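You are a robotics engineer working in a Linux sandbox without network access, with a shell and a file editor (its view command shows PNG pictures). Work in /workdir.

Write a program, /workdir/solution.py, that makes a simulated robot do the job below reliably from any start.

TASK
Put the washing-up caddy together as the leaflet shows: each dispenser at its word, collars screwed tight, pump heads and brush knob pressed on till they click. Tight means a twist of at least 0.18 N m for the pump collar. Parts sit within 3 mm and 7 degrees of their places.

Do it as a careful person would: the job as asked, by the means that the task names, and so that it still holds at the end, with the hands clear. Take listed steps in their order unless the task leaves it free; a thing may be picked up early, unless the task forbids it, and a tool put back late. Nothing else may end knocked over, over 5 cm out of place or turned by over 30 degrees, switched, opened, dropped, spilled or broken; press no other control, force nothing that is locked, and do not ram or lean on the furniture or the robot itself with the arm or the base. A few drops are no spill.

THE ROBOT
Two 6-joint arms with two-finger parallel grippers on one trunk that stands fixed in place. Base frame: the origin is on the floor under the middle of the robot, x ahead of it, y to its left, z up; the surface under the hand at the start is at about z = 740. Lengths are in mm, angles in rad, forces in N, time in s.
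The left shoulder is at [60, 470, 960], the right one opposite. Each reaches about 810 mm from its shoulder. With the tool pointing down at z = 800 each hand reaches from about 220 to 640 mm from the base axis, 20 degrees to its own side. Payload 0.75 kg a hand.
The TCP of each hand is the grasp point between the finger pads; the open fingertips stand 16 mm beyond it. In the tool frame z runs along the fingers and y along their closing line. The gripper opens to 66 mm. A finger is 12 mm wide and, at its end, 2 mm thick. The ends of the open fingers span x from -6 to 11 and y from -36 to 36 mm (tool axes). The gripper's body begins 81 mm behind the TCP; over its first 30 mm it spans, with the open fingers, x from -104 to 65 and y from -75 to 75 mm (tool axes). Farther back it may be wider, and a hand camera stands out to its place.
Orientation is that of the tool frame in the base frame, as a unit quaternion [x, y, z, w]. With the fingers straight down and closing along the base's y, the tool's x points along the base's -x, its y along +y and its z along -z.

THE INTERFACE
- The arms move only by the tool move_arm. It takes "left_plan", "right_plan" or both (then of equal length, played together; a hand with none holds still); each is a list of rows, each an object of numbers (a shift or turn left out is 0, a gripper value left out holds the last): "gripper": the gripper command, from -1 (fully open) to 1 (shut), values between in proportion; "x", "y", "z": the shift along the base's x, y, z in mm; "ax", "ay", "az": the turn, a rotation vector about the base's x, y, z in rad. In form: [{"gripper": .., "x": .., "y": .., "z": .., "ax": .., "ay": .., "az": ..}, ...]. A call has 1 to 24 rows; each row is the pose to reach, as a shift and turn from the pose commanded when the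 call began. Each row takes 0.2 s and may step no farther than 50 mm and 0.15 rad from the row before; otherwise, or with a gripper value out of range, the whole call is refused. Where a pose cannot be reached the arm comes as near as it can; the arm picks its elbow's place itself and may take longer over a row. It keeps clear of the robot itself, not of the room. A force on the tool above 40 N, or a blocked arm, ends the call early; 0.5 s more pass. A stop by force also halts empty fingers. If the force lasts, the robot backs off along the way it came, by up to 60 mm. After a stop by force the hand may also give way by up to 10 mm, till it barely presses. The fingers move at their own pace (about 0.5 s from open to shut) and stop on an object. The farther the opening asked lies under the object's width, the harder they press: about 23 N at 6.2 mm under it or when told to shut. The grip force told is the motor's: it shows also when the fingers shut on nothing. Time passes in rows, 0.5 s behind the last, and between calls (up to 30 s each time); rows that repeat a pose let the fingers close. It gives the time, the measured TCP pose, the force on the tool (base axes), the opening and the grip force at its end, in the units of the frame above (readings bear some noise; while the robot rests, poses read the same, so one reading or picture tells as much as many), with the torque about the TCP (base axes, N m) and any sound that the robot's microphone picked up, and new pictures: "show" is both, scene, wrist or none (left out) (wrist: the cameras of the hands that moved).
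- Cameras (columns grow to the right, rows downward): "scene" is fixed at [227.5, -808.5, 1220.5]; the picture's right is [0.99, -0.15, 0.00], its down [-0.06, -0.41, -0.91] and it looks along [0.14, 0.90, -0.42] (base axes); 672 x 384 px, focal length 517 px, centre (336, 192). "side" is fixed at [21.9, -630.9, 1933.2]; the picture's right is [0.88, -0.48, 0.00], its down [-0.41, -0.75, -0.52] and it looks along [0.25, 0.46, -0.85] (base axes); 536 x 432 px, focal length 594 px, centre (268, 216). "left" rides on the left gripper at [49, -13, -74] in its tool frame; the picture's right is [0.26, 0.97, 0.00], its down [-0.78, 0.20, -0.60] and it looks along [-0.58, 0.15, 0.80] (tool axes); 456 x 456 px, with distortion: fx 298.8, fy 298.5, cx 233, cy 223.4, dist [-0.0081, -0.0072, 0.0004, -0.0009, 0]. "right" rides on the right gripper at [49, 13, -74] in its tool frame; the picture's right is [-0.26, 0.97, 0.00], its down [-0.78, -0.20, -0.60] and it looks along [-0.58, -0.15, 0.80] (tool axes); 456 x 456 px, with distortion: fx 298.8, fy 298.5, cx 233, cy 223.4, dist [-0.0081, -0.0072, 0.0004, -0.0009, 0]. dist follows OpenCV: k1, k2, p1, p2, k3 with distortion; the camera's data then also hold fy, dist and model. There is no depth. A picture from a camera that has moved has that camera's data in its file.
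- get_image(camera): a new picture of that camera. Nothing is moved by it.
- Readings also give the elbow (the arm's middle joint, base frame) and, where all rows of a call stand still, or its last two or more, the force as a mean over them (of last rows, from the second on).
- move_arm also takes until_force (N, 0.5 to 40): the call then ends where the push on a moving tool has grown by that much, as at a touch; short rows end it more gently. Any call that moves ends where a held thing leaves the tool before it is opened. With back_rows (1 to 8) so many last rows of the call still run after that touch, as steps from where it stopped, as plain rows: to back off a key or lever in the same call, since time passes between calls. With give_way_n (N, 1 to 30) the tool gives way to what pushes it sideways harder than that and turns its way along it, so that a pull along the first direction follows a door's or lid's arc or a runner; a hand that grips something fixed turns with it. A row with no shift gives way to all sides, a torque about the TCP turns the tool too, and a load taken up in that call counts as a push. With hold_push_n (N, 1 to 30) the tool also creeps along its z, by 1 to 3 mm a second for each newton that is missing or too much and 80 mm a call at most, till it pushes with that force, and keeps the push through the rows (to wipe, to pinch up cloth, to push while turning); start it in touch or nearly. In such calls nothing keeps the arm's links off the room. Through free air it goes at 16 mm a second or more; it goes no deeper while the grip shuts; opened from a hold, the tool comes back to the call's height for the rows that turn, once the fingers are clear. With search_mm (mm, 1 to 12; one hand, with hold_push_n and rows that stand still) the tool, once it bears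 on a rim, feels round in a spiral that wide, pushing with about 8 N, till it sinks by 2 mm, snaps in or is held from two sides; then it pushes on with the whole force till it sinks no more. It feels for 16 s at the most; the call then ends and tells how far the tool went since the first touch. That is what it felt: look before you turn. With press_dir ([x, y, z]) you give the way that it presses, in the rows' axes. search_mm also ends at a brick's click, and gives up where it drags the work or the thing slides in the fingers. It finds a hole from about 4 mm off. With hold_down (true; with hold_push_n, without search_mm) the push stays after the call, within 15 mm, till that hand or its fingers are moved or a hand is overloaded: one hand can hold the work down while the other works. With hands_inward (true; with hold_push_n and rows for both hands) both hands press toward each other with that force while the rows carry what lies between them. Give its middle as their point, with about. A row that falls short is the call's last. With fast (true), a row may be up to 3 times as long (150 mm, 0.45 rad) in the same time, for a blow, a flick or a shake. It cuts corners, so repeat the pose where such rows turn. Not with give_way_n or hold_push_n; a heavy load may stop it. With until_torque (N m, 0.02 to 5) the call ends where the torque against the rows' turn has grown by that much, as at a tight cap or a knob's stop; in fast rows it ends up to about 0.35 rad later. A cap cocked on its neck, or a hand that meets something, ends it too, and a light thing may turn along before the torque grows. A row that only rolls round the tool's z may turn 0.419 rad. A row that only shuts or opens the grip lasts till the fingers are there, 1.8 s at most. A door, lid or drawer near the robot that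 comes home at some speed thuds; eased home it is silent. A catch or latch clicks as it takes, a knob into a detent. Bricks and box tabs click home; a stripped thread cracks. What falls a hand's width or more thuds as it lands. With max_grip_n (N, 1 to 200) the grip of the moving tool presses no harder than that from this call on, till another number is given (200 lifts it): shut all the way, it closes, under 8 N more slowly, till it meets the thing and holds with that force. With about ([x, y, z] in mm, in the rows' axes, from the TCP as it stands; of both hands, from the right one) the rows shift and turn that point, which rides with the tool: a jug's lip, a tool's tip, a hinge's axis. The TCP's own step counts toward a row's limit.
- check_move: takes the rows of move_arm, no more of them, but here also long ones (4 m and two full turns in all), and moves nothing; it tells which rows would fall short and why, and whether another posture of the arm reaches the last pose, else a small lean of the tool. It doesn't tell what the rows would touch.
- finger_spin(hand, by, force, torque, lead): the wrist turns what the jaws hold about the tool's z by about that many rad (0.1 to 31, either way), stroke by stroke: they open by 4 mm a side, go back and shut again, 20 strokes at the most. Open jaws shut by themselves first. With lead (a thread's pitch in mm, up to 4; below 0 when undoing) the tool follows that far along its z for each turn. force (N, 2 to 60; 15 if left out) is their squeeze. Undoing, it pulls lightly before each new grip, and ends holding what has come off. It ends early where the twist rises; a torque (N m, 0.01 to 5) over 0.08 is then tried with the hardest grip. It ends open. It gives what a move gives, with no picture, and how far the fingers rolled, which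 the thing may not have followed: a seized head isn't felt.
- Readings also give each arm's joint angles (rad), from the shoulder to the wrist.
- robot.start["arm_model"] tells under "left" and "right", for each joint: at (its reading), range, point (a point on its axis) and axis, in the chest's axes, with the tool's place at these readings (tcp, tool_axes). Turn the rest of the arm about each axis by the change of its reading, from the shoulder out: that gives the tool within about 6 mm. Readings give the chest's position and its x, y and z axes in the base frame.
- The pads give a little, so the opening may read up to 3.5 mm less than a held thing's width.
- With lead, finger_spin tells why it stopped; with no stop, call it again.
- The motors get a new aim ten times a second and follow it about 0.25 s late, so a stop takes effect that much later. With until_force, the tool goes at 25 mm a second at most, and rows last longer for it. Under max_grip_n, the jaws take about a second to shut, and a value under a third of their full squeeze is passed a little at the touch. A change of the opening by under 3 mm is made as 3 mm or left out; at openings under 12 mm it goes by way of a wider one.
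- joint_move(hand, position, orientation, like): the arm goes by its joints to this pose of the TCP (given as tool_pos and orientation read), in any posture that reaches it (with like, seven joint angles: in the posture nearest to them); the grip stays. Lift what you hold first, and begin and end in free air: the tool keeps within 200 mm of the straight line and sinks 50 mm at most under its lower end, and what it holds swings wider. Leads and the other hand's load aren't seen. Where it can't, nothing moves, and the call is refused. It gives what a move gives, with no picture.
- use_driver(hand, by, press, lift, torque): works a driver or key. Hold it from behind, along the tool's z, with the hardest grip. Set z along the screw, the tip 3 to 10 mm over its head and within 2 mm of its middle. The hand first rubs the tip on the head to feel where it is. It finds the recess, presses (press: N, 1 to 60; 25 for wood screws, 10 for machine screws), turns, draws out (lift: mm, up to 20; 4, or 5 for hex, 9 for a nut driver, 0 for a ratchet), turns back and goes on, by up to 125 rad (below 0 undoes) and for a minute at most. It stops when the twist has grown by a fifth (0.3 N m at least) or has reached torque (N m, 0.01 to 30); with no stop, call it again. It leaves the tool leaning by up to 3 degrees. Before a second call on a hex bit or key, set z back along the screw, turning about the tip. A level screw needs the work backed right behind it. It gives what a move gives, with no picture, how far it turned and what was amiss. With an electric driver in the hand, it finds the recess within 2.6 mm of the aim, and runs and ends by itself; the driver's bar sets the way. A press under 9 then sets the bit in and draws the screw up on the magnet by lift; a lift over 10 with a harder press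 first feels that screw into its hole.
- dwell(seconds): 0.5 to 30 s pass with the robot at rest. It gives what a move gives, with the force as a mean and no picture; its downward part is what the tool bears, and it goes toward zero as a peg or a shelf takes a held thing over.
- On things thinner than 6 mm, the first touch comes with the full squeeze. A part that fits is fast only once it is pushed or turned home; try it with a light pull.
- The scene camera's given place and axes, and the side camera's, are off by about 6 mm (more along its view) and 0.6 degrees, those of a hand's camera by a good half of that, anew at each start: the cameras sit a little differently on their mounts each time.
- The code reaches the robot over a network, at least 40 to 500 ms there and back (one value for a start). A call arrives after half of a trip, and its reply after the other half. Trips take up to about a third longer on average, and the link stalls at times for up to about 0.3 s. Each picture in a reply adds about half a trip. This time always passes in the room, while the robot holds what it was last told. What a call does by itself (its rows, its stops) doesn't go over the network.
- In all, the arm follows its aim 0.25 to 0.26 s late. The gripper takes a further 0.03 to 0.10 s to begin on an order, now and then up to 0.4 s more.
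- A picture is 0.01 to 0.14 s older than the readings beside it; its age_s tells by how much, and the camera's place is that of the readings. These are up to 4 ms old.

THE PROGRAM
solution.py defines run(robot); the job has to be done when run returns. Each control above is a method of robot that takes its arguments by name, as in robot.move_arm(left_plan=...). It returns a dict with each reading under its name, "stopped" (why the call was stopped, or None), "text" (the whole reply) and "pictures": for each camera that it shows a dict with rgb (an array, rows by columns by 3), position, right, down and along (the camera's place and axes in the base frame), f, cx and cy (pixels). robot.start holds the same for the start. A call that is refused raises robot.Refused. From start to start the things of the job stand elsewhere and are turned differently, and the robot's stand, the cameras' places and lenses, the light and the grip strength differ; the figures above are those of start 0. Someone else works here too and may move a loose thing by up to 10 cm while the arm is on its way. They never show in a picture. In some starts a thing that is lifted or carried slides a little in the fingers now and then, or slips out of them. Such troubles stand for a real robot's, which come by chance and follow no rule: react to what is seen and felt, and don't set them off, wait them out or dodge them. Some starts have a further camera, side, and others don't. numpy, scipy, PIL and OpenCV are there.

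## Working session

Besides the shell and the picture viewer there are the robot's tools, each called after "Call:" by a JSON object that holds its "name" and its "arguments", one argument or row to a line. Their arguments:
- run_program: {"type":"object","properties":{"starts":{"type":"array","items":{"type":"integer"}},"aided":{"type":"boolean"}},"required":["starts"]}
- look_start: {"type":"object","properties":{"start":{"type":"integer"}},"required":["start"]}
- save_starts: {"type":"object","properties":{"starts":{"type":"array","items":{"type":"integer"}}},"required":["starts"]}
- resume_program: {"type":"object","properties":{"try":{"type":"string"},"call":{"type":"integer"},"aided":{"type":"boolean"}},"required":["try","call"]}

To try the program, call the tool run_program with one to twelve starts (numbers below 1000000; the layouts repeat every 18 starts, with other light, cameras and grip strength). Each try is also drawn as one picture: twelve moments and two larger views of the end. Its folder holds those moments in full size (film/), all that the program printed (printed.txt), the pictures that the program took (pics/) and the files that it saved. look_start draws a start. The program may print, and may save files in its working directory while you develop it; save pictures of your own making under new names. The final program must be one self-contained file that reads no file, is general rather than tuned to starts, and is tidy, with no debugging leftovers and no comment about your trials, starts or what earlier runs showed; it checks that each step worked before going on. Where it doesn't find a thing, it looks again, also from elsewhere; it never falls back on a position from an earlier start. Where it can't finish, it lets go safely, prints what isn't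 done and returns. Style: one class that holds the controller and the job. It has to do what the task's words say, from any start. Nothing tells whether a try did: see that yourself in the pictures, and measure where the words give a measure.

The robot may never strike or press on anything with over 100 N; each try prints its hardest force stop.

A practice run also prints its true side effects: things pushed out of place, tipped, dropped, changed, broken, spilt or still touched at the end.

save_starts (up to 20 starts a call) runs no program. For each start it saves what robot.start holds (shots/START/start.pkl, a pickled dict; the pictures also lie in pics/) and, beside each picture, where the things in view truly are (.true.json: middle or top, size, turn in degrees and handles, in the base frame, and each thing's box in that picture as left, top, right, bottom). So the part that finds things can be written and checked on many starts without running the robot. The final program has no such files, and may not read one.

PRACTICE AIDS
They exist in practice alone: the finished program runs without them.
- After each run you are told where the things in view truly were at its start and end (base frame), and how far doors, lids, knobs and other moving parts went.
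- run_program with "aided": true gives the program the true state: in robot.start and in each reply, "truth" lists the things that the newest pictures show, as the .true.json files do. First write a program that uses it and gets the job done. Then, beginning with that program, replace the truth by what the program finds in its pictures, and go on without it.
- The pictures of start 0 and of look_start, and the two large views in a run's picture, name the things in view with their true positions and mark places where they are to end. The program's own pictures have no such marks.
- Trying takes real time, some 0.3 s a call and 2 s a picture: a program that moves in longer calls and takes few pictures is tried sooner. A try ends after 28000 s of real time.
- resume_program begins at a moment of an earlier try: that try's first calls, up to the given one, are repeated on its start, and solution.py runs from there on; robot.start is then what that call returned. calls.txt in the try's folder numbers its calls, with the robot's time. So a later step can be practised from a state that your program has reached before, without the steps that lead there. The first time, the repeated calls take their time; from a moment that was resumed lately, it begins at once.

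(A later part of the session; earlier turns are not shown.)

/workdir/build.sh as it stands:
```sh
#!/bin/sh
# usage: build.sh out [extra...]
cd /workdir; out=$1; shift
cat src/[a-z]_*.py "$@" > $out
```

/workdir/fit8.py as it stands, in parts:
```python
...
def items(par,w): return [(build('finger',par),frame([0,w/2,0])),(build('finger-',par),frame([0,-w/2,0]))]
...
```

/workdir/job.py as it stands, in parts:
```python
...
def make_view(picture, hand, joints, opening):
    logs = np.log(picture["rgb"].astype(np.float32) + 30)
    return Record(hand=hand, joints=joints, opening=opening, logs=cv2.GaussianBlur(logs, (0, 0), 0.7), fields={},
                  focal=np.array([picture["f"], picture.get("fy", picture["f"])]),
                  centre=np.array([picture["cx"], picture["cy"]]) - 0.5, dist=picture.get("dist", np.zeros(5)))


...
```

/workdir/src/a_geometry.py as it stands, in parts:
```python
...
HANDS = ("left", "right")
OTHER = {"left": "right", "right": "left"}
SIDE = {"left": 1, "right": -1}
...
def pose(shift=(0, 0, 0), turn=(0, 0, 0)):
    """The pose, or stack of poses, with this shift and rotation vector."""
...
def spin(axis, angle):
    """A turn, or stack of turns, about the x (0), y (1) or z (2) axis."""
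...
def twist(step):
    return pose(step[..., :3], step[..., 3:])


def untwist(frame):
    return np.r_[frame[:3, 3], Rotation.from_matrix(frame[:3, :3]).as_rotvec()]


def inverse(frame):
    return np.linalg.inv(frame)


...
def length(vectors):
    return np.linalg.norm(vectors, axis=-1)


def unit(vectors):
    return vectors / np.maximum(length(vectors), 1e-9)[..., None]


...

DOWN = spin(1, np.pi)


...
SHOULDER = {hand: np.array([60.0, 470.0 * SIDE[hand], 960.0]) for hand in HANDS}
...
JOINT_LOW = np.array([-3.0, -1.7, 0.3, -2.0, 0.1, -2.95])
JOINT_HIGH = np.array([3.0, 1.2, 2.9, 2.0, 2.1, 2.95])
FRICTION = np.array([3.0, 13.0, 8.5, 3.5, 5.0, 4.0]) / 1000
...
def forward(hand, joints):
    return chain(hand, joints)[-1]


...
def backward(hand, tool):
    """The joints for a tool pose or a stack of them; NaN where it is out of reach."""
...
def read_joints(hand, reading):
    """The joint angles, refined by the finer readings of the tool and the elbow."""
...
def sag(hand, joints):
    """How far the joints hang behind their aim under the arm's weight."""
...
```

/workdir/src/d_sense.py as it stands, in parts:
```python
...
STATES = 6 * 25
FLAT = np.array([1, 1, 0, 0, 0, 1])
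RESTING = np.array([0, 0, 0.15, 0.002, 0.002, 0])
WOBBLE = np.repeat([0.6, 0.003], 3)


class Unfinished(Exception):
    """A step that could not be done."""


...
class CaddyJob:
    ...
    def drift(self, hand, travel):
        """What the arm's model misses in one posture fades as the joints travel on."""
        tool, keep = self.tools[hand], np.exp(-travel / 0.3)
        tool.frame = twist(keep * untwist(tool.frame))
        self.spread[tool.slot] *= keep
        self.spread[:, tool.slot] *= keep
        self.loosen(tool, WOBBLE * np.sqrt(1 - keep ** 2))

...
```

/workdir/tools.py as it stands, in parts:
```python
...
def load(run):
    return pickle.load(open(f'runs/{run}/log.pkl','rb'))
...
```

View /workdir/v/a.png

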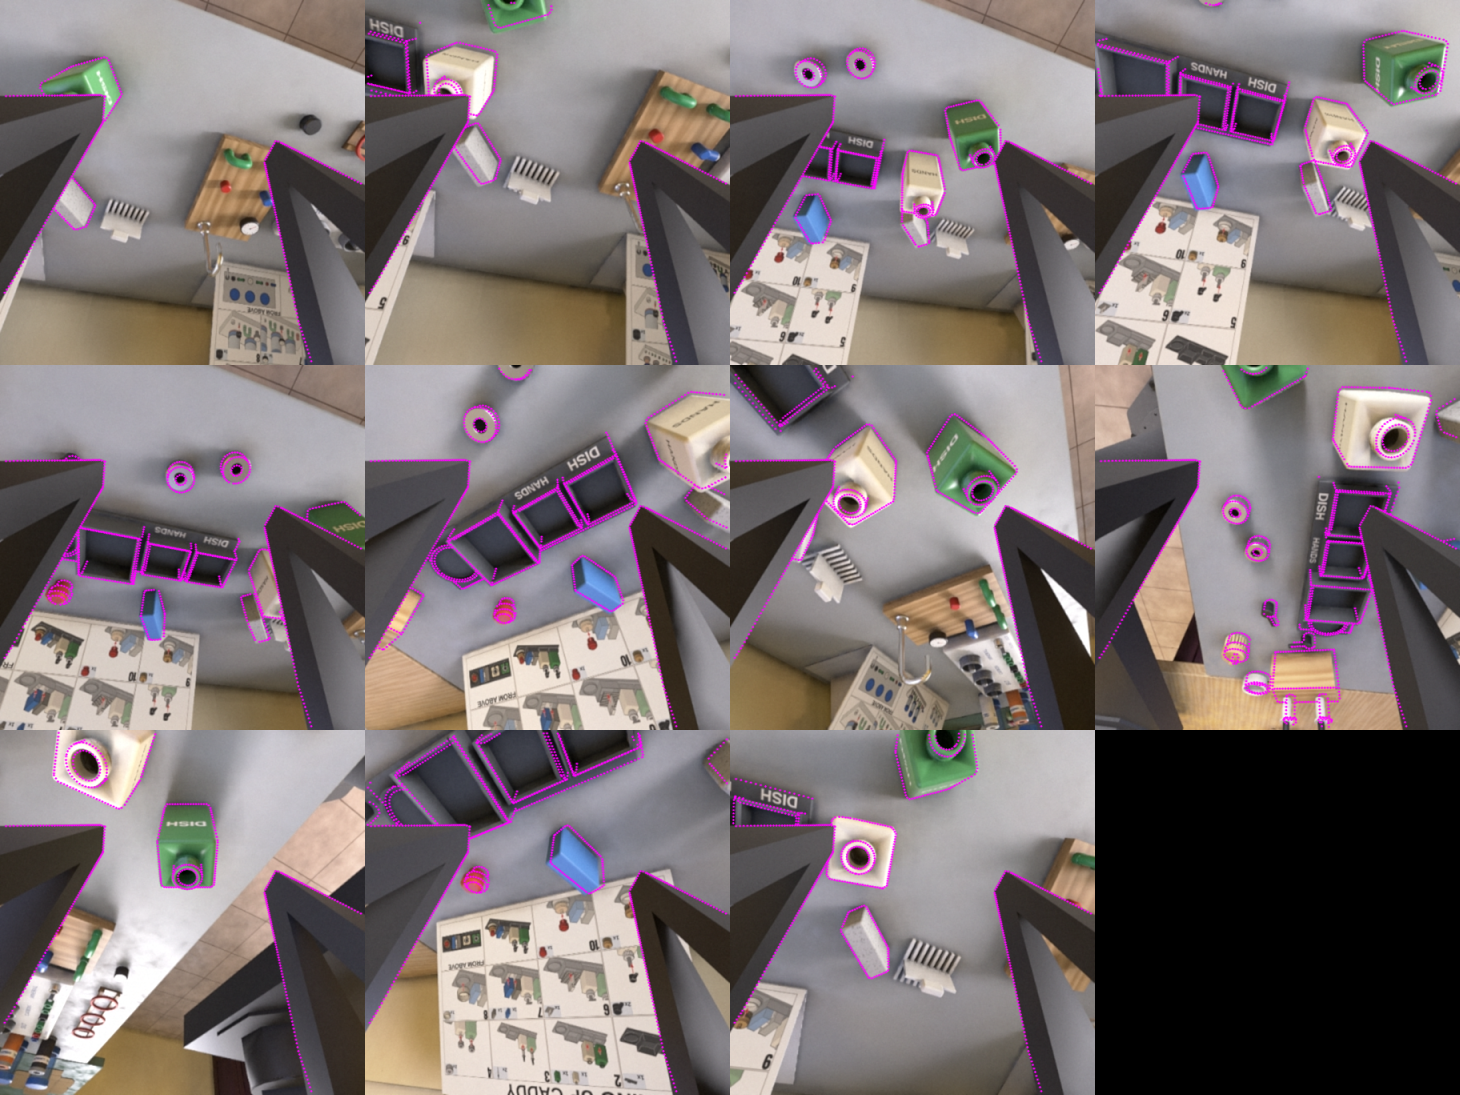

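```bash
cd /workdir; sed -i 's/^JOINT_LOW = .*/JOINT_LOW = np.array([-3.0, -1.7, 0.42, -2.0, 0.1, -2.95])/' src/a_geometry.py
python - <<'E'
s=open('/workdir/src/d_sense.py').read()
s=s.replace('''class Unfinished(Exception):
    """A step that could not be done."""
''','''class Mishap(Exception):
    """Something did not go as planned; the step has to be taken anew."""
''')
s=s.replace('''WOBBLE = ''','''LEARNING = np.array([1, 0.7, 0.8, 1, 1, 1])
SURVEY = [(400, 100, 950, -0.8), (400, 200, 950, -1.8), (300, 150, 1000, 0), (450, 220, 960, -0.2),
          (430, 260, 960, 0.7), (320, 330, 1000, 0), (350, 200, 970, 1.7)]
WOBBLE = ''')
s=s.replace("FLAT = np.array([1, 1, 0, 0, 0, 1])\nRESTING = np.array([0, 0, 0.15, 0.002, 0.002, 0])\n","")
open('/workdir/src/d_sense.py','w').write(s)
s=open('/workdir/src/a_geometry.py').read()
s=s.replace('''DOWN = spin(1, np.pi)
''','''def pointing(place, azimuth, tilt=0):
    """A tool pose: fingers down, camera looking toward the azimuth, fingertips tilted that way."""
    return pose(place) @ spin(2, azimuth) @ spin(1, np.pi - tilt)
''')
open('/workdir/src/a_geometry.py','w').write(s)
E
cat > src/e_move.py <<'E'

    # ------------------------------------------------------------ moving

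    def take(self, reading):
        self.reading = reading
        for hand, arm in self.arms.items():
            joints = read_joints(hand, reading)
            self.drift(hand, length(joints - arm.joints))
            arm.joints, arm.opening = joints, reading[hand + "_grip_width"]

    def send(self, hand, aims, opening=None, **options):
        """Plays one row for each aim of the joints, and gives the reason if the call was stopped."""
        arm = self.arms[hand]
        start, frames = forward(hand, arm.aim), forward(hand, np.array(aims))
        turns = Rotation.from_matrix(frames[:, :3, :3] @ start[:3, :3].T).as_rotvec()
        rows = [dict(zip(("x", "y", "z", "ax", "ay", "az"), map(float, row)))
                for row in np.c_[frames[:, :3, 3] - start[:3, 3], turns]]
        if opening is not None:
            rows[0]["gripper"] = float(np.clip(1 - opening / 33, -1, 1))
        self.take(self.robot.move_arm(**{hand + "_plan": rows}, **options))
        arm.aim = arm.joints + sag(hand, arm.joints) if self.reading["stopped"] else aims[-1]
        return self.reading["stopped"]

    def play(self, hand, aims, pace, opening=None, **options):
        """Runs through aims of the joints at so many mm a row, easing in and out."""
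        aims = np.array([self.arms[hand].aim, *aims])
        frames = forward(hand, aims)
        turns = Rotation.from_matrix(frames[1:, :3, :3] @ frames[:-1, :3, :3].swapaxes(1, 2)).magnitude()
        steps = np.maximum(length(np.diff(frames[:, :3, 3], axis=0)) / pace, turns / min(0.135, pace / 80))
        passed = np.r_[0, np.cumsum(steps)]
        ticks = np.arange(int(passed[-1]) + 3) + 0.5
        marks = np.cumsum(np.minimum(1, np.minimum(ticks / 1.5, ticks[::-1] / 2.5)))
        rows = np.array([np.interp(marks * passed[-1] / marks[-1], passed, column) for column in aims.T]).T
        for rows in np.array_split(rows, int(np.ceil(len(rows) / 22))):
            if self.send(hand, rows, opening, **options):
                raise Mishap(self.reading["stopped"])

    def follow(self, hand, postures, pace=45, opening=None, free=True):
        """Runs through postures, leading each joint by as much as weight and friction hold it back."""
        arm, aims = self.arms[hand], []
        for here, there in zip([arm.joints, *postures], postures):
            way = np.linspace(here, there, int(abs(there - here).max() / 0.05) + 2)
            aims += list(way + sag(hand, way) + FRICTION * np.clip((there - here) / 0.0005, -1, 1))
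        self.play(hand, aims, pace, opening)
        if free:
            arm.aim = arm.aim + LEARNING * (arm.joints - postures[-1])

    def postures(self, hand, frames):
        """The joint readings at which the tool truly has these poses; NaN where it cannot."""
        arm = self.arms[hand]
        joints = backward(hand, inverse(arm.parent.frame) @ frames @ inverse(self.tools[hand].frame)) - arm.offsets
        return np.where(((joints > JOINT_LOW) & (joints < JOINT_HIGH)).all(-1, keepdims=True), joints, np.nan)

    def posture(self, hand, frame):
        """The joint readings for a pose, with the tool leaning as little as it must to get there."""
        tip = frame[:3, 3]
        leans = np.arange(0, 0.7, 0.004)[:, None] * unit(np.cross(frame[:3, 2], tip - SHOULDER[hand]))
        joints = self.postures(hand, pose(tip, leans) @ pose(-tip) @ frame)
        joints = joints[~np.isnan(joints[:, 0])]
        if not len(joints):
            raise Mishap("out of reach")
        return joints[0]

    def line(self, hand, start, end):
        """The postures along the straight way between two poses of the tool."""
        step = untwist(inverse(start) @ end)
        shares = np.linspace(0, 1, int(length(step[:3]) / 25) + 2)
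        return [self.posture(hand, start @ twist(share * step)) for share in shares]

    def glide(self, hand, frame, pace=25, **options):
        self.follow(hand, self.line(hand, self.place(self.tools[hand]), frame)[1:], pace, **options)

    def snap(self, hand):
        """A picture from the hand's camera, taken at rest."""
        arm = self.arms[hand]
        self.send(hand, [arm.aim], show="wrist")
        return make_view(self.reading["pictures"][hand], hand, arm.joints, arm.opening)

    def park(self, hand):
        self.follow(hand, [self.posture(hand, pointing([290, 470 * SIDE[hand], 1030], 0))])

    def tour(self, shift):
        """Pictures of the whole work place from both hands, those toward the middle first."""
        views = {}
        for hand in HANDS:
            self.park(OTHER[hand])
            for index, (x, y, z, azimuth) in enumerate(SURVEY):
                place = np.array([x, y, z]) + shift
                frame = pointing(place * [1, SIDE[hand], 1], azimuth * SIDE[hand])
                self.follow(hand, [self.posture(hand, frame)], opening=66)
                views[index, hand] = self.snap(hand)
        self.park(HANDS[-1])
        return [views[key] for key in sorted(views)]
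E
cat > dev.py <<'E'


import pickle, time, traceback, os, sys
np.set_printoptions(suppress=True, linewidth=220, precision=2)
LOG = open("log.txt", "a", buffering=1)
def log(*w): print(*w, file=LOG)
class Proxy:
    def __init__(s, robot):
        s.robot, s.start, s.Refused, s.calls = robot, robot.start, robot.Refused, []
        s.keep('start', {}, robot.start)
    def keep(s, name, kw, r):
        d = dict(r); d['call'] = (name, kw); d['wall'] = time.time(); d['cpu'] = time.process_time()
        d['pictures'] = {c: {k: v for k, v in p.items() if k != 'rgb'} for c, p in (r.get('pictures') or {}).items()}
        s.calls.append(d)
    def __getattr__(s, name):
        def call(**kw):
            r = getattr(s.robot, name)(**kw); s.keep(name, kw, r); return r
        return call
E
cat > x1.py <<'E'
def run(robot):
    P = Proxy(robot); J = CaddyJob(P)
    J.tour(np.zeros(3))
    pickle.dump(P.calls, open('log.pkl', 'wb'))
E
./build.sh solution.py dev.py x1.py; python -c "import ast;ast.parse(open('/workdir/solution.py').read())"; ls runs/009_start3/pics | head -5; rm -f log.txt
```

```text
000_left.json
000_left.png
000_right.json
000_right.png
000_scene.json
```

Call:
{"name": "run_program", "arguments": {
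  "starts": [0],
  "aided": true
}}

```text
start 0: the program ran to its end; ended at 67 s after 31 calls; force stops 0; side effects: none; picture: runs/010_start0/film.png
truly, at the start (base frame, mm): caddy base middle [502.0, 9.0, 760.0], turned -86.0 degrees; dish soap dispenser middle [417.0, 367.0, 794.0], turned -117.0 degrees; soap pump middle [520.0, -213.0, 819.0], turned -97.0 degrees; hand soap dispenser middle [321.0, 163.0, 794.0], turned -7.0 degrees; soap pump middle [580.0, -220.0, 819.0], turned -97.0 degrees; drain grid middle [622.0, 303.0, 768.0], turned 131.0 degrees; pumice block middle [385.0, 247.0, 767.0], turned 45.0 degrees; laundry soap bar middle [422.0, -279.0, 767.0], turned 87.0 degrees; brush dish middle [384.0, -178.0, 752.0], turned -21.0 degrees; brush head middle [311.0, -288.0, 764.0], turned -139.0 degrees; pump collar middle [409.0, -14.0, 748.0], turned -70.0 degrees; pump head middle [309.0, 3.0, 750.0], turned 125.0 degrees; pump collar middle [355.0, 88.0, 748.0], turned -33.0 degrees; pump head middle [358.0, -108.0, 750.0], turned -72.0 degrees; brush knob middle [604.0, -117.0, 756.0], turned 68.0 degrees; pump block middle [550.0, -217.0, 776.0], turned -97.0 degrees
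truly, at the end (base frame, mm): caddy base middle [502.0, 9.0, 760.0], turned -86.0 degrees; dish soap dispenser middle [417.0, 367.0, 794.0], turned -117.0 degrees; soap pump middle [520.0, -213.0, 819.0], turned -97.0 degrees; hand soap dispenser middle [321.0, 163.0, 794.0], turned -7.0 degrees; soap pump middle [580.0, -220.0, 819.0], turned -97.0 degrees; drain grid middle [622.0, 303.0, 768.0], turned 131.0 degrees; pumice block middle [385.0, 247.0, 767.0], turned 45.0 degrees; laundry soap bar middle [422.0, -279.0, 767.0], turned 87.0 degrees; brush dish middle [384.0, -178.0, 752.0], turned -21.0 degrees; brush head middle [311.0, -288.0, 764.0], turned -139.0 degrees; pump collar middle [409.0, -14.0, 748.0], turned -70.0 degrees; pump head middle [309.0, 3.0, 750.0], turned 125.0 degrees; pump collar middle [355.0, 88.0, 748.0], turned -33.0 degrees; pump head middle [358.0, -108.0, 750.0], turned -72.0 degrees; brush knob middle [604.0, -117.0, 756.0], turned 68.0 degrees; link tube middle [409.0, 472.0, 771.0], turned -90.0 degrees
```

```bash
cd /workdir; ls runs/010_start0/pics | grep png | tr '\n' ' '; python - <<'E'
import tools,numpy as np
L=tools.load('010_start0'); print(L[-1]['wall']-L[0]['wall'])
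for i,r in enumerate(L[:8]): print(i,r['call'][0],{k:(len(v) if 'plan' in k else v) for k,v in r['call'][1].items()},r['left_tool_pos'],r['right_tool_pos'],list(r['pictures']))
E
```

```text
000_left.png 000_right.png 000_scene.png 000_side.png 004_left.png 006_left.png 009_left.png 011_left.png 014_left.png 016_left.png 019_left.png 023_right.png 025_right.png 028_right.png 030_right.png 033_right.png 035_right.png 038_right.png 38.806697845458984
0 start {} [373.0, 187.1, 1021.4] [336.3, -104.0, 993.9] ['scene', 'right', 'left', 'side']
1 move_arm {'right_plan': 11} [373.1, 186.9, 1021.4] [289.8, -470.3, 1042.9] []
2 move_arm {'left_plan': 9} [398.3, 101.5, 942.0] [289.4, -470.3, 1042.5] []
3 move_arm {'left_plan': 1, 'show': 'wrist'} [398.3, 100.8, 941.6] [289.3, -470.3, 1042.4] ['left']
4 move_arm {'left_plan': 10} [399.0, 200.4, 952.3] [289.0, -470.3, 1042.3] []
5 move_arm {'left_plan': 1, 'show': 'wrist'} [398.9, 200.5, 952.3] [288.9, -470.3, 1042.2] ['left']
6 move_arm {'left_plan': 16} [300.2, 152.1, 1000.0] [288.7, -470.4, 1042.1] []
7 move_arm {'left_plan': 1, 'show': 'wrist'} [300.2, 152.0, 1000.3] [288.6, -470.4, 1042.1] ['left']
```

Call:
{"name": "run_program", "arguments": {
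  "starts": [1,2,3,4,5,6,8,9,10,11,14,16],
  "aided": true
}}

```text
start 1: the program ran to its end; ended at 65 s after 31 calls; force stops 0; side effects: none; picture: runs/011_start1/film.png
truly, at the start (base frame, mm): caddy base middle [433.0, 110.0, 760.0], turned -90.0 degrees; dish soap dispenser middle [408.0, 480.0, 794.0], turned -128.0 degrees; soap pump middle [475.0, -186.0, 819.0], turned -85.0 degrees; hand soap dispenser middle [349.0, 366.0, 794.0], turned 68.0 degrees; soap pump middle [535.0, -181.0, 819.0], turned -85.0 degrees; drain grid middle [566.0, 195.0, 768.0], turned -85.0 degrees; pumice block middle [348.0, 108.0, 767.0], turned 3.0 degrees; laundry soap bar middle [547.0, -89.0, 767.0], turned -111.0 degrees; brush dish middle [302.0, -85.0, 752.0], turned -47.0 degrees; brush head middle [290.0, -174.0, 764.0], turned -172.0 degrees; pump collar middle [277.0, 317.0, 748.0], turned -32.0 degrees; pump head middle [287.0, 105.0, 750.0], turned 3.0 degrees; pump collar middle [276.0, 209.0, 748.0], turned 179.0 degrees; pump head middle [332.0, -10.0, 750.0], turned -114.0 degrees; brush knob middle [527.0, 38.0, 756.0], turned 69.0 degrees; filter spout middle [496.0, 576.0, 812.0], turned -90.0 degrees
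truly, at the end (base frame, mm): caddy base middle [433.0, 110.0, 760.0], turned -90.0 degrees; dish soap dispenser middle [408.0, 480.0, 794.0], turned -128.0 degrees; soap pump middle [475.0, -186.0, 819.0], turned -85.0 degrees; hand soap dispenser middle [349.0, 366.0, 794.0], turned 68.0 degrees; soap pump middle [535.0, -181.0, 819.0], turned -85.0 degrees; drain grid middle [566.0, 195.0, 768.0], turned -85.0 degrees; pumice block middle [348.0, 108.0, 767.0], turned 3.0 degrees; laundry soap bar middle [547.0, -89.0, 767.0], turned -111.0 degrees; brush dish middle [302.0, -85.0, 752.0], turned -47.0 degrees; brush head middle [290.0, -174.0, 764.0], turned -172.0 degrees; pump collar middle [277.0, 317.0, 748.0], turned -32.0 degrees; pump head middle [287.0, 105.0, 750.0], turned 3.0 degrees; pump collar middle [276.0, 209.0, 748.0], turned 179.0 degrees; pump head middle [332.0, -10.0, 750.0], turned -114.0 degrees; brush knob middle [527.0, 38.0, 756.0], turned 69.0 degrees; plate hoop middle [430.0, -545.0, 793.0], turned -90.0 degrees

start 2: the program ran to its end; ended at 61 s after 31 calls; force stops 0; side effects: none; picture: runs/011_start2/film.png
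truly, at the start (base frame, mm): caddy base middle [550.0, 278.0, 760.0], turned 89.0 degrees; dish soap dispenser middle [451.0, 337.0, 794.0], turned -103.0 degrees; soap pump middle [455.0, -170.0, 819.0], turned -97.0 degrees; hand soap dispenser middle [401.0, 238.0, 794.0], turned -108.0 degrees; soap pump middle [514.0, -178.0, 819.0], turned -97.0 degrees; drain grid middle [320.0, 337.0, 768.0], turned 122.0 degrees; pumice block middle [346.0, 145.0, 767.0], turned 135.0 degrees; laundry soap bar middle [432.0, -20.0, 767.0], turned -99.0 degrees; brush dish middle [292.0, -47.0, 752.0], turned -166.0 degrees; brush head middle [290.0, -232.0, 764.0], turned 124.0 degrees; pump collar middle [450.0, 157.0, 748.0], turned -117.0 degrees; pump head middle [291.0, 38.0, 750.0], turned -79.0 degrees; pump collar middle [386.0, 71.0, 748.0], turned -140.0 degrees; pump head middle [495.0, -99.0, 750.0], turned -46.0 degrees; brush knob middle [482.0, 71.0, 756.0], turned 148.0 degrees; pump block middle [484.0, -174.0, 776.0], turned -97.0 degrees
truly, at the end (base frame, mm): caddy base middle [550.0, 278.0, 760.0], turned 89.0 degrees; dish soap dispenser middle [451.0, 337.0, 794.0], turned -103.0 degrees; soap pump middle [455.0, -170.0, 819.0], turned -97.0 degrees; hand soap dispenser middle [401.0, 238.0, 794.0], turned -108.0 degrees; soap pump middle [514.0, -178.0, 819.0], turned -97.0 degrees; drain grid middle [320.0, 337.0, 768.0], turned 122.0 degrees; pumice block middle [346.0, 145.0, 767.0], turned 135.0 degrees; laundry soap bar middle [432.0, -20.0, 767.0], turned -99.0 degrees; brush dish middle [292.0, -47.0, 752.0], turned -166.0 degrees; brush head middle [290.0, -232.0, 764.0], turned 124.0 degrees; pump collar middle [450.0, 157.0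, 748.0], turned -117.0 degrees; pump head middle [291.0, 38.0, 750.0], turned -79.0 degrees; pump collar middle [386.0, 71.0, 748.0], turned -140.0 degrees; pump head middle [495.0, -99.0, 750.0], turned -46.0 degrees; brush knob middle [482.0, 71.0, 756.0], turned 148.0 degrees; link tube middle [359.0, 521.0, 771.0], turned -90.0 degrees

start 3: the program ran to its end; ended at 61 s after 31 calls; force stops 0; side effects: none; picture: runs/011_start3/film.png
truly, at the start (base frame, mm): caddy base middle [483.0, -90.0, 760.0], turned -90.0 degrees; dish soap dispenser middle [565.0, 224.0, 794.0], turned 16.0 degrees; soap pump middle [446.0, -373.0, 819.0], turned -73.0 degrees; hand soap dispenser middle [594.0, 131.0, 794.0], turned 32.0 degrees; soap pump middle [503.0, -356.0, 819.0], turned -73.0 degrees; drain grid middle [349.0, 170.0, 768.0], turned -163.0 degrees; pumice block middle [615.0, -71.0, 767.0], turned -158.0 degrees; laundry soap bar middle [597.0, -307.0, 767.0], turned 67.0 degrees; brush dish middle [326.0, -244.0, 752.0], turned -126.0 degrees; brush head middle [353.0, -367.0, 764.0], turned 85.0 degrees; pump collar middle [369.0, 26.0, 748.0], turned 18.0 degrees; pump head middle [388.0, -98.0, 750.0], turned -48.0 degrees; pump collar middle [329.0, -63.0, 748.0], turned -18.0 degrees; pump head middle [300.0, -121.0, 750.0], turned -75.0 degrees; brush knob middle [595.0, -218.0, 756.0], turned 102.0 degrees; pump block middle [475.0, -365.0, 776.0], turned -73.0 degrees
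truly, at the end (base frame, mm): caddy base middle [483.0, -90.0, 760.0], turned -90.0 degrees; dish soap dispenser middle [565.0, 224.0, 794.0], turned 16.0 degrees; soap pump middle [446.0, -373.0, 819.0], turned -73.0 degrees; hand soap dispenser middle [594.0, 131.0, 794.0], turned 32.0 degrees; soap pump middle [503.0, -356.0, 819.0], turned -73.0 degrees; drain grid middle [349.0, 170.0, 768.0], turned -163.0 degrees; pumice block middle [615.0, -71.0, 767.0], turned -158.0 degrees; laundry soap bar middle [597.0, -307.0, 767.0], turned 67.0 degrees; brush dish middle [326.0, -244.0, 752.0], turned -126.0 degrees; brush head middle [353.0, -367.0, 764.0], turned 85.0 degrees; pump collar middle [369.0, 26.0, 748.0], turned 18.0 degrees; pump head middle [388.0, -98.0, 750.0], turned -48.0 degrees; pump collar middle [329.0, -63.0, 748.0], turned -18.0 degrees; pump head middle [300.0, -121.0, 750.0], turned -75.0 degrees; brush knob middle [595.0, -218.0, 756.0], turned 102.0 degrees; link tube middle [409.0, 444.0, 771.0], turned -90.0 degrees

start 4: the program ran to its end; ended at 70 s after 31 calls; force stops 0; side effects: none; picture: runs/011_start4/film.png
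truly, at the start (base frame, mm): caddy base middle [518.0, -28.0, 760.0], turned -94.0 degrees; dish soap dispenser middle [503.0, 295.0, 794.0], turned 21.0 degrees; soap pump middle [494.0, -334.0, 819.0], turned -87.0 degrees; hand soap dispenser middle [490.0, 209.0, 794.0], turned 178.0 degrees; soap pump middle [554.0, -330.0, 819.0], turned -87.0 degrees; drain grid middle [337.0, 263.0, 768.0], turned -87.0 degrees; pumice block middle [408.0, 175.0, 767.0], turned -120.0 degrees; laundry soap bar middle [638.0, -339.0, 767.0], turned -158.0 degrees; brush dish middle [419.0, -222.0, 752.0], turned 109.0 degrees; brush head middle [389.0, -303.0, 764.0], turned -22.0 degrees; pump collar middle [380.0, 42.0, 748.0], turned 18.0 degrees; pump head middle [425.0, -119.0, 750.0], turned -165.0 degrees; pump collar middle [363.0, -37.0, 748.0], turned 89.0 degrees; pump head middle [303.0, -179.0, 750.0], turned 93.0 degrees; brush knob middle [538.0, -215.0, 756.0], turned 136.0 degrees; pump block middle [524.0, -332.0, 776.0], turned -87.0 degrees
truly, at the end (base frame, mm): caddy base middle [518.0, -28.0, 760.0], turned -94.0 degrees; dish soap dispenser middle [503.0, 295.0, 794.0], turned 21.0 degrees; soap pump middle [494.0, -334.0, 819.0], turned -87.0 degrees; hand soap dispenser middle [490.0, 209.0, 794.0], turned 178.0 degrees; soap pump middle [554.0, -330.0, 819.0], turned -87.0 degrees; drain grid middle [337.0, 263.0, 768.0], turned -87.0 degrees; pumice block middle [408.0, 175.0, 767.0], turned -120.0 degrees; laundry soap bar middle [638.0, -339.0, 767.0], turned -158.0 degrees; brush dish middle [419.0, -222.0, 752.0], turned 109.0 degrees; brush head middle [389.0, -303.0, 764.0], turned -22.0 degrees; pump collar middle [380.0, 42.0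, 748.0], turned 18.0 degrees; pump head middle [425.0, -119.0, 750.0], turned -165.0 degrees; pump collar middle [363.0, -37.0, 748.0], turned 89.0 degrees; pump head middle [303.0, -179.0, 750.0], turned 93.0 degrees; brush knob middle [538.0, -215.0, 756.0], turned 136.0 degrees; link tube middle [409.0, 493.0, 771.0], turned -90.0 degrees

start 5: the program ran to its end; ended at 70 s after 31 calls; force stops 0; side effects: none; picture: runs/011_start5/film.png
truly, at the start (base frame, mm): caddy base middle [429.0, -59.0, 760.0], turned 83.0 degrees; dish soap dispenser middle [361.0, 150.0, 794.0], turned -79.0 degrees; soap pump middle [421.0, -263.0, 819.0], turned -112.0 degrees; hand soap dispenser middle [549.0, 149.0, 794.0], turned 152.0 degrees; soap pump middle [477.0, -286.0, 819.0], turned -112.0 degrees; drain grid middle [432.0, 311.0, 768.0], turned -35.0 degrees; pumice block middle [592.0, 240.0, 767.0], turned 150.0 degrees; laundry soap bar middle [560.0, -91.0, 767.0], turned -26.0 degrees; brush dish middle [284.0, -318.0, 752.0], turned 44.0 degrees; brush head middle [371.0, -368.0, 764.0], turned 12.0 degrees; pump collar middle [301.0, 70.0, 748.0], turned 10.0 degrees; pump head middle [297.0, -86.0, 750.0], turned 107.0 degrees; pump collar middle [296.0, 13.0, 748.0], turned -100.0 degrees; pump head middle [297.0, -174.0, 750.0], turned 60.0 degrees; brush knob middle [549.0, -205.0, 756.0], turned -176.0 degrees; pump block middle [449.0, -274.0, 776.0], turned -112.0 degrees
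truly, at the end (base frame, mm): caddy base middle [429.0, -59.0, 760.0], turned 83.0 degrees; dish soap dispenser middle [361.0, 150.0, 794.0], turned -79.0 degrees; soap pump middle [421.0, -263.0, 819.0], turned -112.0 degrees; hand soap dispenser middle [549.0, 149.0, 794.0], turned 152.0 degrees; soap pump middle [477.0, -286.0, 819.0], turned -112.0 degrees; drain grid middle [432.0, 311.0, 768.0], turned -35.0 degrees; pumice block middle [592.0, 240.0, 767.0], turned 150.0 degrees; laundry soap bar middle [560.0, -91.0, 767.0], turned -26.0 degrees; brush dish middle [284.0, -318.0, 752.0], turned 44.0 degrees; brush head middle [371.0, -368.0, 764.0], turned 12.0 degrees; pump collar middle [301.0, 70.0, 748.0], turned 10.0 degrees; pump head middle [297.0, -86.0, 750.0], turned 107.0 degrees; pump collar middle [296.0, 13.0, 748.0], turned -100.0 degrees; pump head middle [297.0, -174.0, 750.0], turned 60.0 degrees; brush knob middle [549.0, -205.0, 756.0], turned -176.0 degrees; link tube middle [359.0, 493.0, 771.0], turned -90.0 degrees

start 6: the program ran to its end; ended at 60 s after 31 calls; force stops 0; side effects: none; picture: runs/011_start6/film.png
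truly, at the start (base frame, mm): caddy base middle [466.0, -67.0, 760.0], turned -88.0 degrees; dish soap dispenser middle [384.0, 206.0, 794.0], turned 56.0 degrees; soap pump middle [562.0, -275.0, 819.0], turned -105.0 degrees; hand soap dispenser middle [466.0, 178.0, 794.0], turned -102.0 degrees; soap pump middle [620.0, -290.0, 819.0], turned -105.0 degrees; drain grid middle [612.0, 112.0, 768.0], turned -61.0 degrees; pumice block middle [517.0, 261.0, 767.0], turned 25.0 degrees; laundry soap bar middle [593.0, 7.0, 767.0], turned 19.0 degrees; brush dish middle [581.0, -86.0, 752.0], turned 31.0 degrees; brush head middle [335.0, -309.0, 764.0], turned 44.0 degrees; pump collar middle [376.0, -37.0, 748.0], turned -148.0 degrees; pump head middle [374.0, -99.0, 750.0], turned -126.0 degrees; pump collar middle [303.0, -35.0, 748.0], turned 115.0 degrees; pump head middle [379.0, -241.0, 750.0], turned 104.0 degrees; brush knob middle [563.0, -181.0, 756.0], turned 148.0 degrees; link tube middle [409.0, 372.0, 771.0], turned -90.0 degrees
truly, at the end (base frame, mm): caddy base middle [466.0, -67.0, 760.0], turned -88.0 degrees; dish soap dispenser middle [384.0, 206.0, 794.0], turned 56.0 degrees; soap pump middle [562.0, -275.0, 819.0], turned -105.0 degrees; hand soap dispenser middle [466.0, 178.0, 794.0], turned -102.0 degrees; soap pump middle [620.0, -290.0, 819.0], turned -105.0 degrees; drain grid middle [612.0, 112.0, 768.0], turned -61.0 degrees; pumice block middle [517.0, 261.0, 767.0], turned 25.0 degrees; laundry soap bar middle [593.0, 7.0, 767.0], turned 19.0 degrees; brush dish middle [581.0, -86.0, 752.0], turned 31.0 degrees; brush head middle [335.0, -309.0, 764.0], turned 44.0 degrees; pump collar middle [376.0, -37.0, 748.0],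 turned -148.0 degrees; pump head middle [374.0, -99.0, 750.0], turned -126.0 degrees; pump collar middle [303.0, -35.0, 748.0], turned 115.0 degrees; pump head middle [379.0, -241.0, 750.0], turned 104.0 degrees; brush knob middle [563.0, -181.0, 756.0], turned 148.0 degrees; link tube middle [409.0, 444.0, 771.0], turned -90.0 degrees

start 8: the program ran to its end; ended at 61 s after 31 calls; force stops 0; side effects: none; picture: runs/011_start8/film.png
truly, at the start (base frame, mm): caddy base middle [484.0, 16.0, 760.0], turned -88.0 degrees; dish soap dispenser middle [370.0, 258.0, 794.0], turned -60.0 degrees; soap pump middle [441.0, -242.0, 819.0], turned -76.0 degrees; hand soap dispenser middle [463.0, 219.0, 794.0], turned 4.0 degrees; soap pump middle [499.0, -227.0, 819.0], turned -76.0 degrees; drain grid middle [604.0, 331.0, 768.0], turned 171.0 degrees; pumice block middle [570.0, 242.0, 767.0], turned 128.0 degrees; laundry soap bar middle [605.0, 68.0, 767.0], turned 113.0 degrees; brush dish middle [374.0, -337.0, 752.0], turned 156.0 degrees; brush head middle [331.0, -190.0, 764.0], turned 121.0 degrees; pump collar middle [336.0, 104.0, 748.0], turned 140.0 degrees; pump head middle [392.0, -87.0, 750.0], turned 23.0 degrees; pump collar middle [365.0, 46.0, 748.0], turned -91.0 degrees; pump head middle [454.0, -159.0, 750.0], turned -76.0 degrees; brush knob middle [601.0, -86.0, 756.0], turned 145.0 degrees; pump block middle [470.0, -234.0, 776.0], turned -76.0 degrees
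truly, at the end (base frame, mm): caddy base middle [484.0, 16.0, 760.0], turned -88.0 degrees; dish soap dispenser middle [370.0, 258.0, 794.0], turned -60.0 degrees; soap pump middle [441.0, -242.0, 819.0], turned -76.0 degrees; hand soap dispenser middle [463.0, 219.0, 794.0], turned 4.0 degrees; soap pump middle [499.0, -227.0, 819.0], turned -76.0 degrees; drain grid middle [604.0, 331.0, 768.0], turned 171.0 degrees; pumice block middle [570.0, 242.0, 767.0], turned 128.0 degrees; laundry soap bar middle [605.0, 68.0, 767.0], turned 113.0 degrees; brush dish middle [374.0, -337.0, 752.0], turned 156.0 degrees; brush head middle [331.0, -190.0, 764.0], turned 121.0 degrees; pump collar middle [336.0, 104.0, 748.0], turned 140.0 degrees; pump head middle [392.0, -87.0, 750.0], turned 23.0 degrees; pump collar middle [365.0, 46.0, 748.0], turned -91.0 degrees; pump head middle [454.0, -159.0, 750.0], turned -76.0 degrees; brush knob middle [601.0, -86.0, 756.0], turned 145.0 degrees; link tube middle [409.0, 471.0, 771.0], turned -90.0 degrees

start 9: the program ran to its end; ended at 63 s after 31 calls; force stops 0; side effects: none; picture: runs/011_start9/film.png
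truly, at the start (base frame, mm): caddy base middle [500.0, 12.0, 760.0], turned -98.0 degrees; dish soap dispenser middle [479.0, 322.0, 794.0], turned -156.0 degrees; soap pump middle [498.0, -234.0, 819.0], turned -119.0 degrees; hand soap dispenser middle [608.0, 140.0, 794.0], turned -86.0 degrees; soap pump middle [551.0, -263.0, 819.0], turned -119.0 degrees; drain grid middle [353.0, 360.0, 768.0], turned -84.0 degrees; pumice block middle [521.0, 212.0, 767.0], turned -108.0 degrees; laundry soap bar middle [627.0, -136.0, 767.0], turned 86.0 degrees; brush dish middle [374.0, -148.0, 752.0], turned 116.0 degrees; brush head middle [368.0, -257.0, 764.0], turned -94.0 degrees; pump collar middle [345.0, 137.0, 748.0], turned -145.0 degrees; pump head middle [334.0, -10.0, 750.0], turned -89.0 degrees; pump collar middle [376.0, 73.0, 748.0], turned -60.0 degrees; pump head middle [309.0, -70.0, 750.0], turned 102.0 degrees; brush knob middle [625.0, 25.0, 756.0], turned 45.0 degrees; pump block middle [524.0, -248.0, 776.0], turned -119.0 degrees
truly, at the end (base frame, mm): caddy base middle [500.0, 12.0, 760.0], turned -98.0 degrees; dish soap dispenser middle [479.0, 322.0, 794.0], turned -156.0 degrees; soap pump middle [498.0, -234.0, 819.0], turned -119.0 degrees; hand soap dispenser middle [608.0, 140.0, 794.0], turned -86.0 degrees; soap pump middle [551.0, -263.0, 819.0], turned -119.0 degrees; drain grid middle [353.0, 360.0, 768.0], turned -84.0 degrees; pumice block middle [521.0, 212.0, 767.0], turned -108.0 degrees; laundry soap bar middle [627.0, -136.0, 767.0], turned 86.0 degrees; brush dish middle [374.0, -148.0, 752.0], turned 116.0 degrees; brush head middle [368.0, -257.0, 764.0], turned -94.0 degrees; pump collar middle [345.0, 137.0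, 748.0], turned -145.0 degrees; pump head middle [334.0, -10.0, 750.0], turned -89.0 degrees; pump collar middle [376.0, 73.0, 748.0], turned -60.0 degrees; pump head middle [309.0, -70.0, 750.0], turned 102.0 degrees; brush knob middle [625.0, 25.0, 756.0], turned 45.0 degrees; link tube middle [409.0, 471.0, 771.0], turned -90.0 degrees

start 10: the program ran to its end; ended at 59 s after 31 calls; force stops 0; side effects: none; picture: runs/011_start10/film.png
truly, at the start (base frame, mm): caddy base middle [493.0, 7.0, 760.0], turned 80.0 degrees; dish soap dispenser middle [565.0, 403.0, 794.0], turned -67.0 degrees; soap pump middle [501.0, -234.0, 819.0], turned -88.0 degrees; hand soap dispenser middle [484.0, 352.0, 794.0], turned -94.0 degrees; soap pump middle [561.0, -232.0, 819.0], turned -88.0 degrees; drain grid middle [329.0, 320.0, 768.0], turned -121.0 degrees; pumice block middle [557.0, 311.0, 767.0], turned -168.0 degrees; laundry soap bar middle [614.0, -121.0, 767.0], turned 58.0 degrees; brush dish middle [367.0, -150.0, 752.0], turned 26.0 degrees; brush head middle [347.0, -243.0, 764.0], turned 15.0 degrees; pump collar middle [318.0, 186.0, 748.0], turned -67.0 degrees; pump head middle [383.0, 83.0, 750.0], turned -124.0 degrees; pump collar middle [383.0, 185.0, 748.0], turned -74.0 degrees; pump head middle [343.0, -64.0, 750.0], turned 43.0 degrees; brush knob middle [615.0, -23.0, 756.0], turned 30.0 degrees; plate hoop middle [480.0, -675.0, 793.0], turned -90.0 degrees
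truly, at the end (base frame, mm): caddy base middle [493.0, 7.0, 760.0], turned 80.0 degrees; dish soap dispenser middle [565.0, 403.0, 794.0], turned -67.0 degrees; soap pump middle [501.0, -234.0, 819.0], turned -88.0 degrees; hand soap dispenser middle [484.0, 352.0, 794.0], turned -94.0 degrees; soap pump middle [561.0, -232.0, 819.0], turned -88.0 degrees; drain grid middle [329.0, 320.0, 768.0], turned -121.0 degrees; pumice block middle [557.0, 311.0, 767.0], turned -168.0 degrees; laundry soap bar middle [614.0, -121.0, 767.0], turned 58.0 degrees; brush dish middle [367.0, -150.0, 752.0], turned 26.0 degrees; brush head middle [347.0, -243.0, 764.0], turned 15.0 degrees; pump collar middle [318.0, 186.0, 748.0], turned -67.0 degrees; pump head middle [383.0, 83.0, 750.0], turned -124.0 degrees; pump collar middle [383.0, 185.0, 748.0], turned -74.0 degrees; pump head middle [343.0, -64.0, 750.0], turned 43.0 degrees; brush knob middle [615.0, -23.0, 756.0], turned 30.0 degrees; link tube middle [409.0, 522.0, 771.0], turned -90.0 degrees

start 11: the program ran to its end; ended at 59 s after 31 calls; force stops 0; side effects: none; picture: runs/011_start11/film.png
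truly, at the start (base frame, mm): caddy base middle [483.0, -90.0, 760.0], turned -90.0 degrees; dish soap dispenser middle [407.0, 152.0, 794.0], turned 14.0 degrees; soap pump middle [490.0, -360.0, 819.0], turned -71.0 degrees; hand soap dispenser middle [503.0, 104.0, 794.0], turned -89.0 degrees; soap pump middle [547.0, -341.0, 819.0], turned -71.0 degrees; drain grid middle [598.0, 51.0, 768.0], turned -117.0 degrees; pumice block middle [538.0, 235.0, 767.0], turned -21.0 degrees; laundry soap bar middle [632.0, -64.0, 767.0], turned -169.0 degrees; brush dish middle [319.0, -281.0, 752.0], turned 175.0 degrees; brush head middle [405.0, -304.0, 764.0], turned -32.0 degrees; pump collar middle [390.0, 36.0, 748.0], turned -7.0 degrees; pump head middle [339.0, -104.0, 750.0], turned -45.0 degrees; pump collar middle [368.0, -38.0, 748.0], turned -131.0 degrees; pump head middle [309.0, -192.0, 750.0], turned -169.0 degrees; brush knob middle [625.0, -172.0, 756.0], turned 11.0 degrees; pump block middle [518.0, -350.0, 776.0], turned -71.0 degrees
truly, at the end (base frame, mm): caddy base middle [483.0, -90.0, 760.0], turned -90.0 degrees; dish soap dispenser middle [407.0, 152.0, 794.0], turned 14.0 degrees; soap pump middle [490.0, -360.0, 819.0], turned -71.0 degrees; hand soap dispenser middle [503.0, 104.0, 794.0], turned -89.0 degrees; soap pump middle [547.0, -341.0, 819.0], turned -71.0 degrees; drain grid middle [598.0, 51.0, 768.0], turned -117.0 degrees; pumice block middle [538.0, 235.0, 767.0], turned -21.0 degrees; laundry soap bar middle [632.0, -64.0, 767.0], turned -169.0 degrees; brush dish middle [319.0, -281.0, 752.0], turned 175.0 degrees; brush head middle [405.0, -304.0, 764.0], turned -32.0 degrees; pump collar middle [390.0, 36.0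, 748.0], turned -7.0 degrees; pump head middle [339.0, -104.0, 750.0], turned -45.0 degrees; pump collar middle [368.0, -38.0, 748.0], turned -131.0 degrees; pump head middle [309.0, -192.0, 750.0], turned -169.0 degrees; brush knob middle [625.0, -172.0, 756.0], turned 11.0 degrees; link tube middle [409.0, 443.0, 771.0], turned -90.0 degrees

start 14: the program ran to its end; ended at 67 s after 31 calls; force stops 0; side effects: none; picture: runs/011_start14/film.png
truly, at the start (base frame, mm): caddy base middle [533.0, 60.0, 760.0], turned -90.0 degrees; dish soap dispenser middle [524.0, 378.0, 794.0], turned 97.0 degrees; soap pump middle [545.0, -202.0, 819.0], turned -97.0 degrees; hand soap dispenser middle [567.0, 271.0, 794.0], turned 152.0 degrees; soap pump middle [604.0, -210.0, 819.0], turned -97.0 degrees; drain grid middle [397.0, 391.0, 768.0], turned 73.0 degrees; pumice block middle [670.0, 408.0, 767.0], turned -87.0 degrees; laundry soap bar middle [638.0, 97.0, 767.0], turned 135.0 degrees; brush dish middle [399.0, -112.0, 752.0], turned 111.0 degrees; brush head middle [392.0, -215.0, 764.0], turned -9.0 degrees; pump collar middle [445.0, 256.0, 748.0], turned 175.0 degrees; pump head middle [407.0, 31.0, 750.0], turned -17.0 degrees; pump collar middle [350.0, 200.0, 748.0], turned -88.0 degrees; pump head middle [507.0, -128.0, 750.0], turned -100.0 degrees; brush knob middle [664.0, -97.0, 756.0], turned -113.0 degrees; link tube middle [459.0, 521.0, 771.0], turned -90.0 degrees
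truly, at the end (base frame, mm): caddy base middle [533.0, 60.0, 760.0], turned -90.0 degrees; dish soap dispenser middle [524.0, 378.0, 794.0], turned 97.0 degrees; soap pump middle [545.0, -202.0, 819.0], turned -97.0 degrees; hand soap dispenser middle [567.0, 271.0, 794.0], turned 152.0 degrees; soap pump middle [604.0, -210.0, 819.0], turned -97.0 degrees; drain grid middle [397.0, 391.0, 768.0], turned 73.0 degrees; pumice block middle [670.0, 408.0, 767.0], turned -87.0 degrees; laundry soap bar middle [638.0, 97.0, 767.0], turned 135.0 degrees; brush dish middle [399.0, -112.0, 752.0], turned 111.0 degrees; brush head middle [392.0, -215.0, 764.0], turned -9.0 degrees; pump collar middle [445.0, 256.0, 748.0], turned 175.0 degrees; pump head middle [407.0, 31.0, 750.0], turned -17.0 degrees; pump collar middle [350.0, 200.0, 748.0], turned -88.0 degrees; pump head middle [507.0, -128.0, 750.0], turned -100.0 degrees; brush knob middle [664.0, -97.0, 756.0], turned -113.0 degrees; link tube middle [459.0, 521.0, 771.0], turned -90.0 degrees

start 16: the program ran to its end; ended at 64 s after 31 calls; force stops 0; side effects: none; picture: runs/011_start16/film.png
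truly, at the start (base frame, mm): caddy base middle [516.0, -42.0, 760.0], turned -91.0 degrees; dish soap dispenser middle [651.0, 167.0, 794.0], turned 73.0 degrees; soap pump middle [614.0, -282.0, 819.0], turned -119.0 degrees; hand soap dispenser middle [486.0, 176.0, 794.0], turned -57.0 degrees; soap pump middle [666.0, -311.0, 819.0], turned -119.0 degrees; drain grid middle [411.0, 276.0, 768.0], turned 177.0 degrees; pumice block middle [575.0, 269.0, 767.0], turned 150.0 degrees; laundry soap bar middle [645.0, -95.0, 767.0], turned -87.0 degrees; brush dish middle [458.0, -235.0, 752.0], turned 81.0 degrees; brush head middle [359.0, -241.0, 764.0], turned 1.0 degrees; pump collar middle [348.0, 105.0, 748.0], turned -5.0 degrees; pump head middle [419.0, -56.0, 750.0], turned 144.0 degrees; pump collar middle [431.0, 71.0, 748.0], turned -6.0 degrees; pump head middle [418.0, -142.0, 750.0], turned 28.0 degrees; brush knob middle [638.0, -191.0, 756.0], turned -40.0 degrees; link tube middle [459.0, 421.0, 771.0], turned -90.0 degrees
truly, at the end (base frame, mm): caddy base middle [516.0, -42.0, 760.0], turned -91.0 degrees; dish soap dispenser middle [651.0, 167.0, 794.0], turned 73.0 degrees; soap pump middle [614.0, -282.0, 819.0], turned -119.0 degrees; hand soap dispenser middle [486.0, 176.0, 794.0], turned -57.0 degrees; soap pump middle [666.0, -311.0, 819.0], turned -119.0 degrees; drain grid middle [411.0, 276.0, 768.0], turned 177.0 degrees; pumice block middle [575.0, 269.0, 767.0], turned 150.0 degrees; laundry soap bar middle [645.0, -95.0, 767.0], turned -87.0 degrees; brush dish middle [458.0, -235.0, 752.0], turned 81.0 degrees; brush head middle [359.0, -241.0, 764.0], turned 1.0 degrees; pump collar middle [348.0, 105.0, 748.0],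 turned -5.0 degrees; pump head middle [419.0, -56.0, 750.0], turned 144.0 degrees; pump collar middle [431.0, 71.0, 748.0], turned -6.0 degrees; pump head middle [418.0, -142.0, 750.0], turned 28.0 degrees; brush knob middle [638.0, -191.0, 756.0], turned -40.0 degrees; flow knob middle [387.0, 510.0, 749.0], turned -90.0 degrees
```

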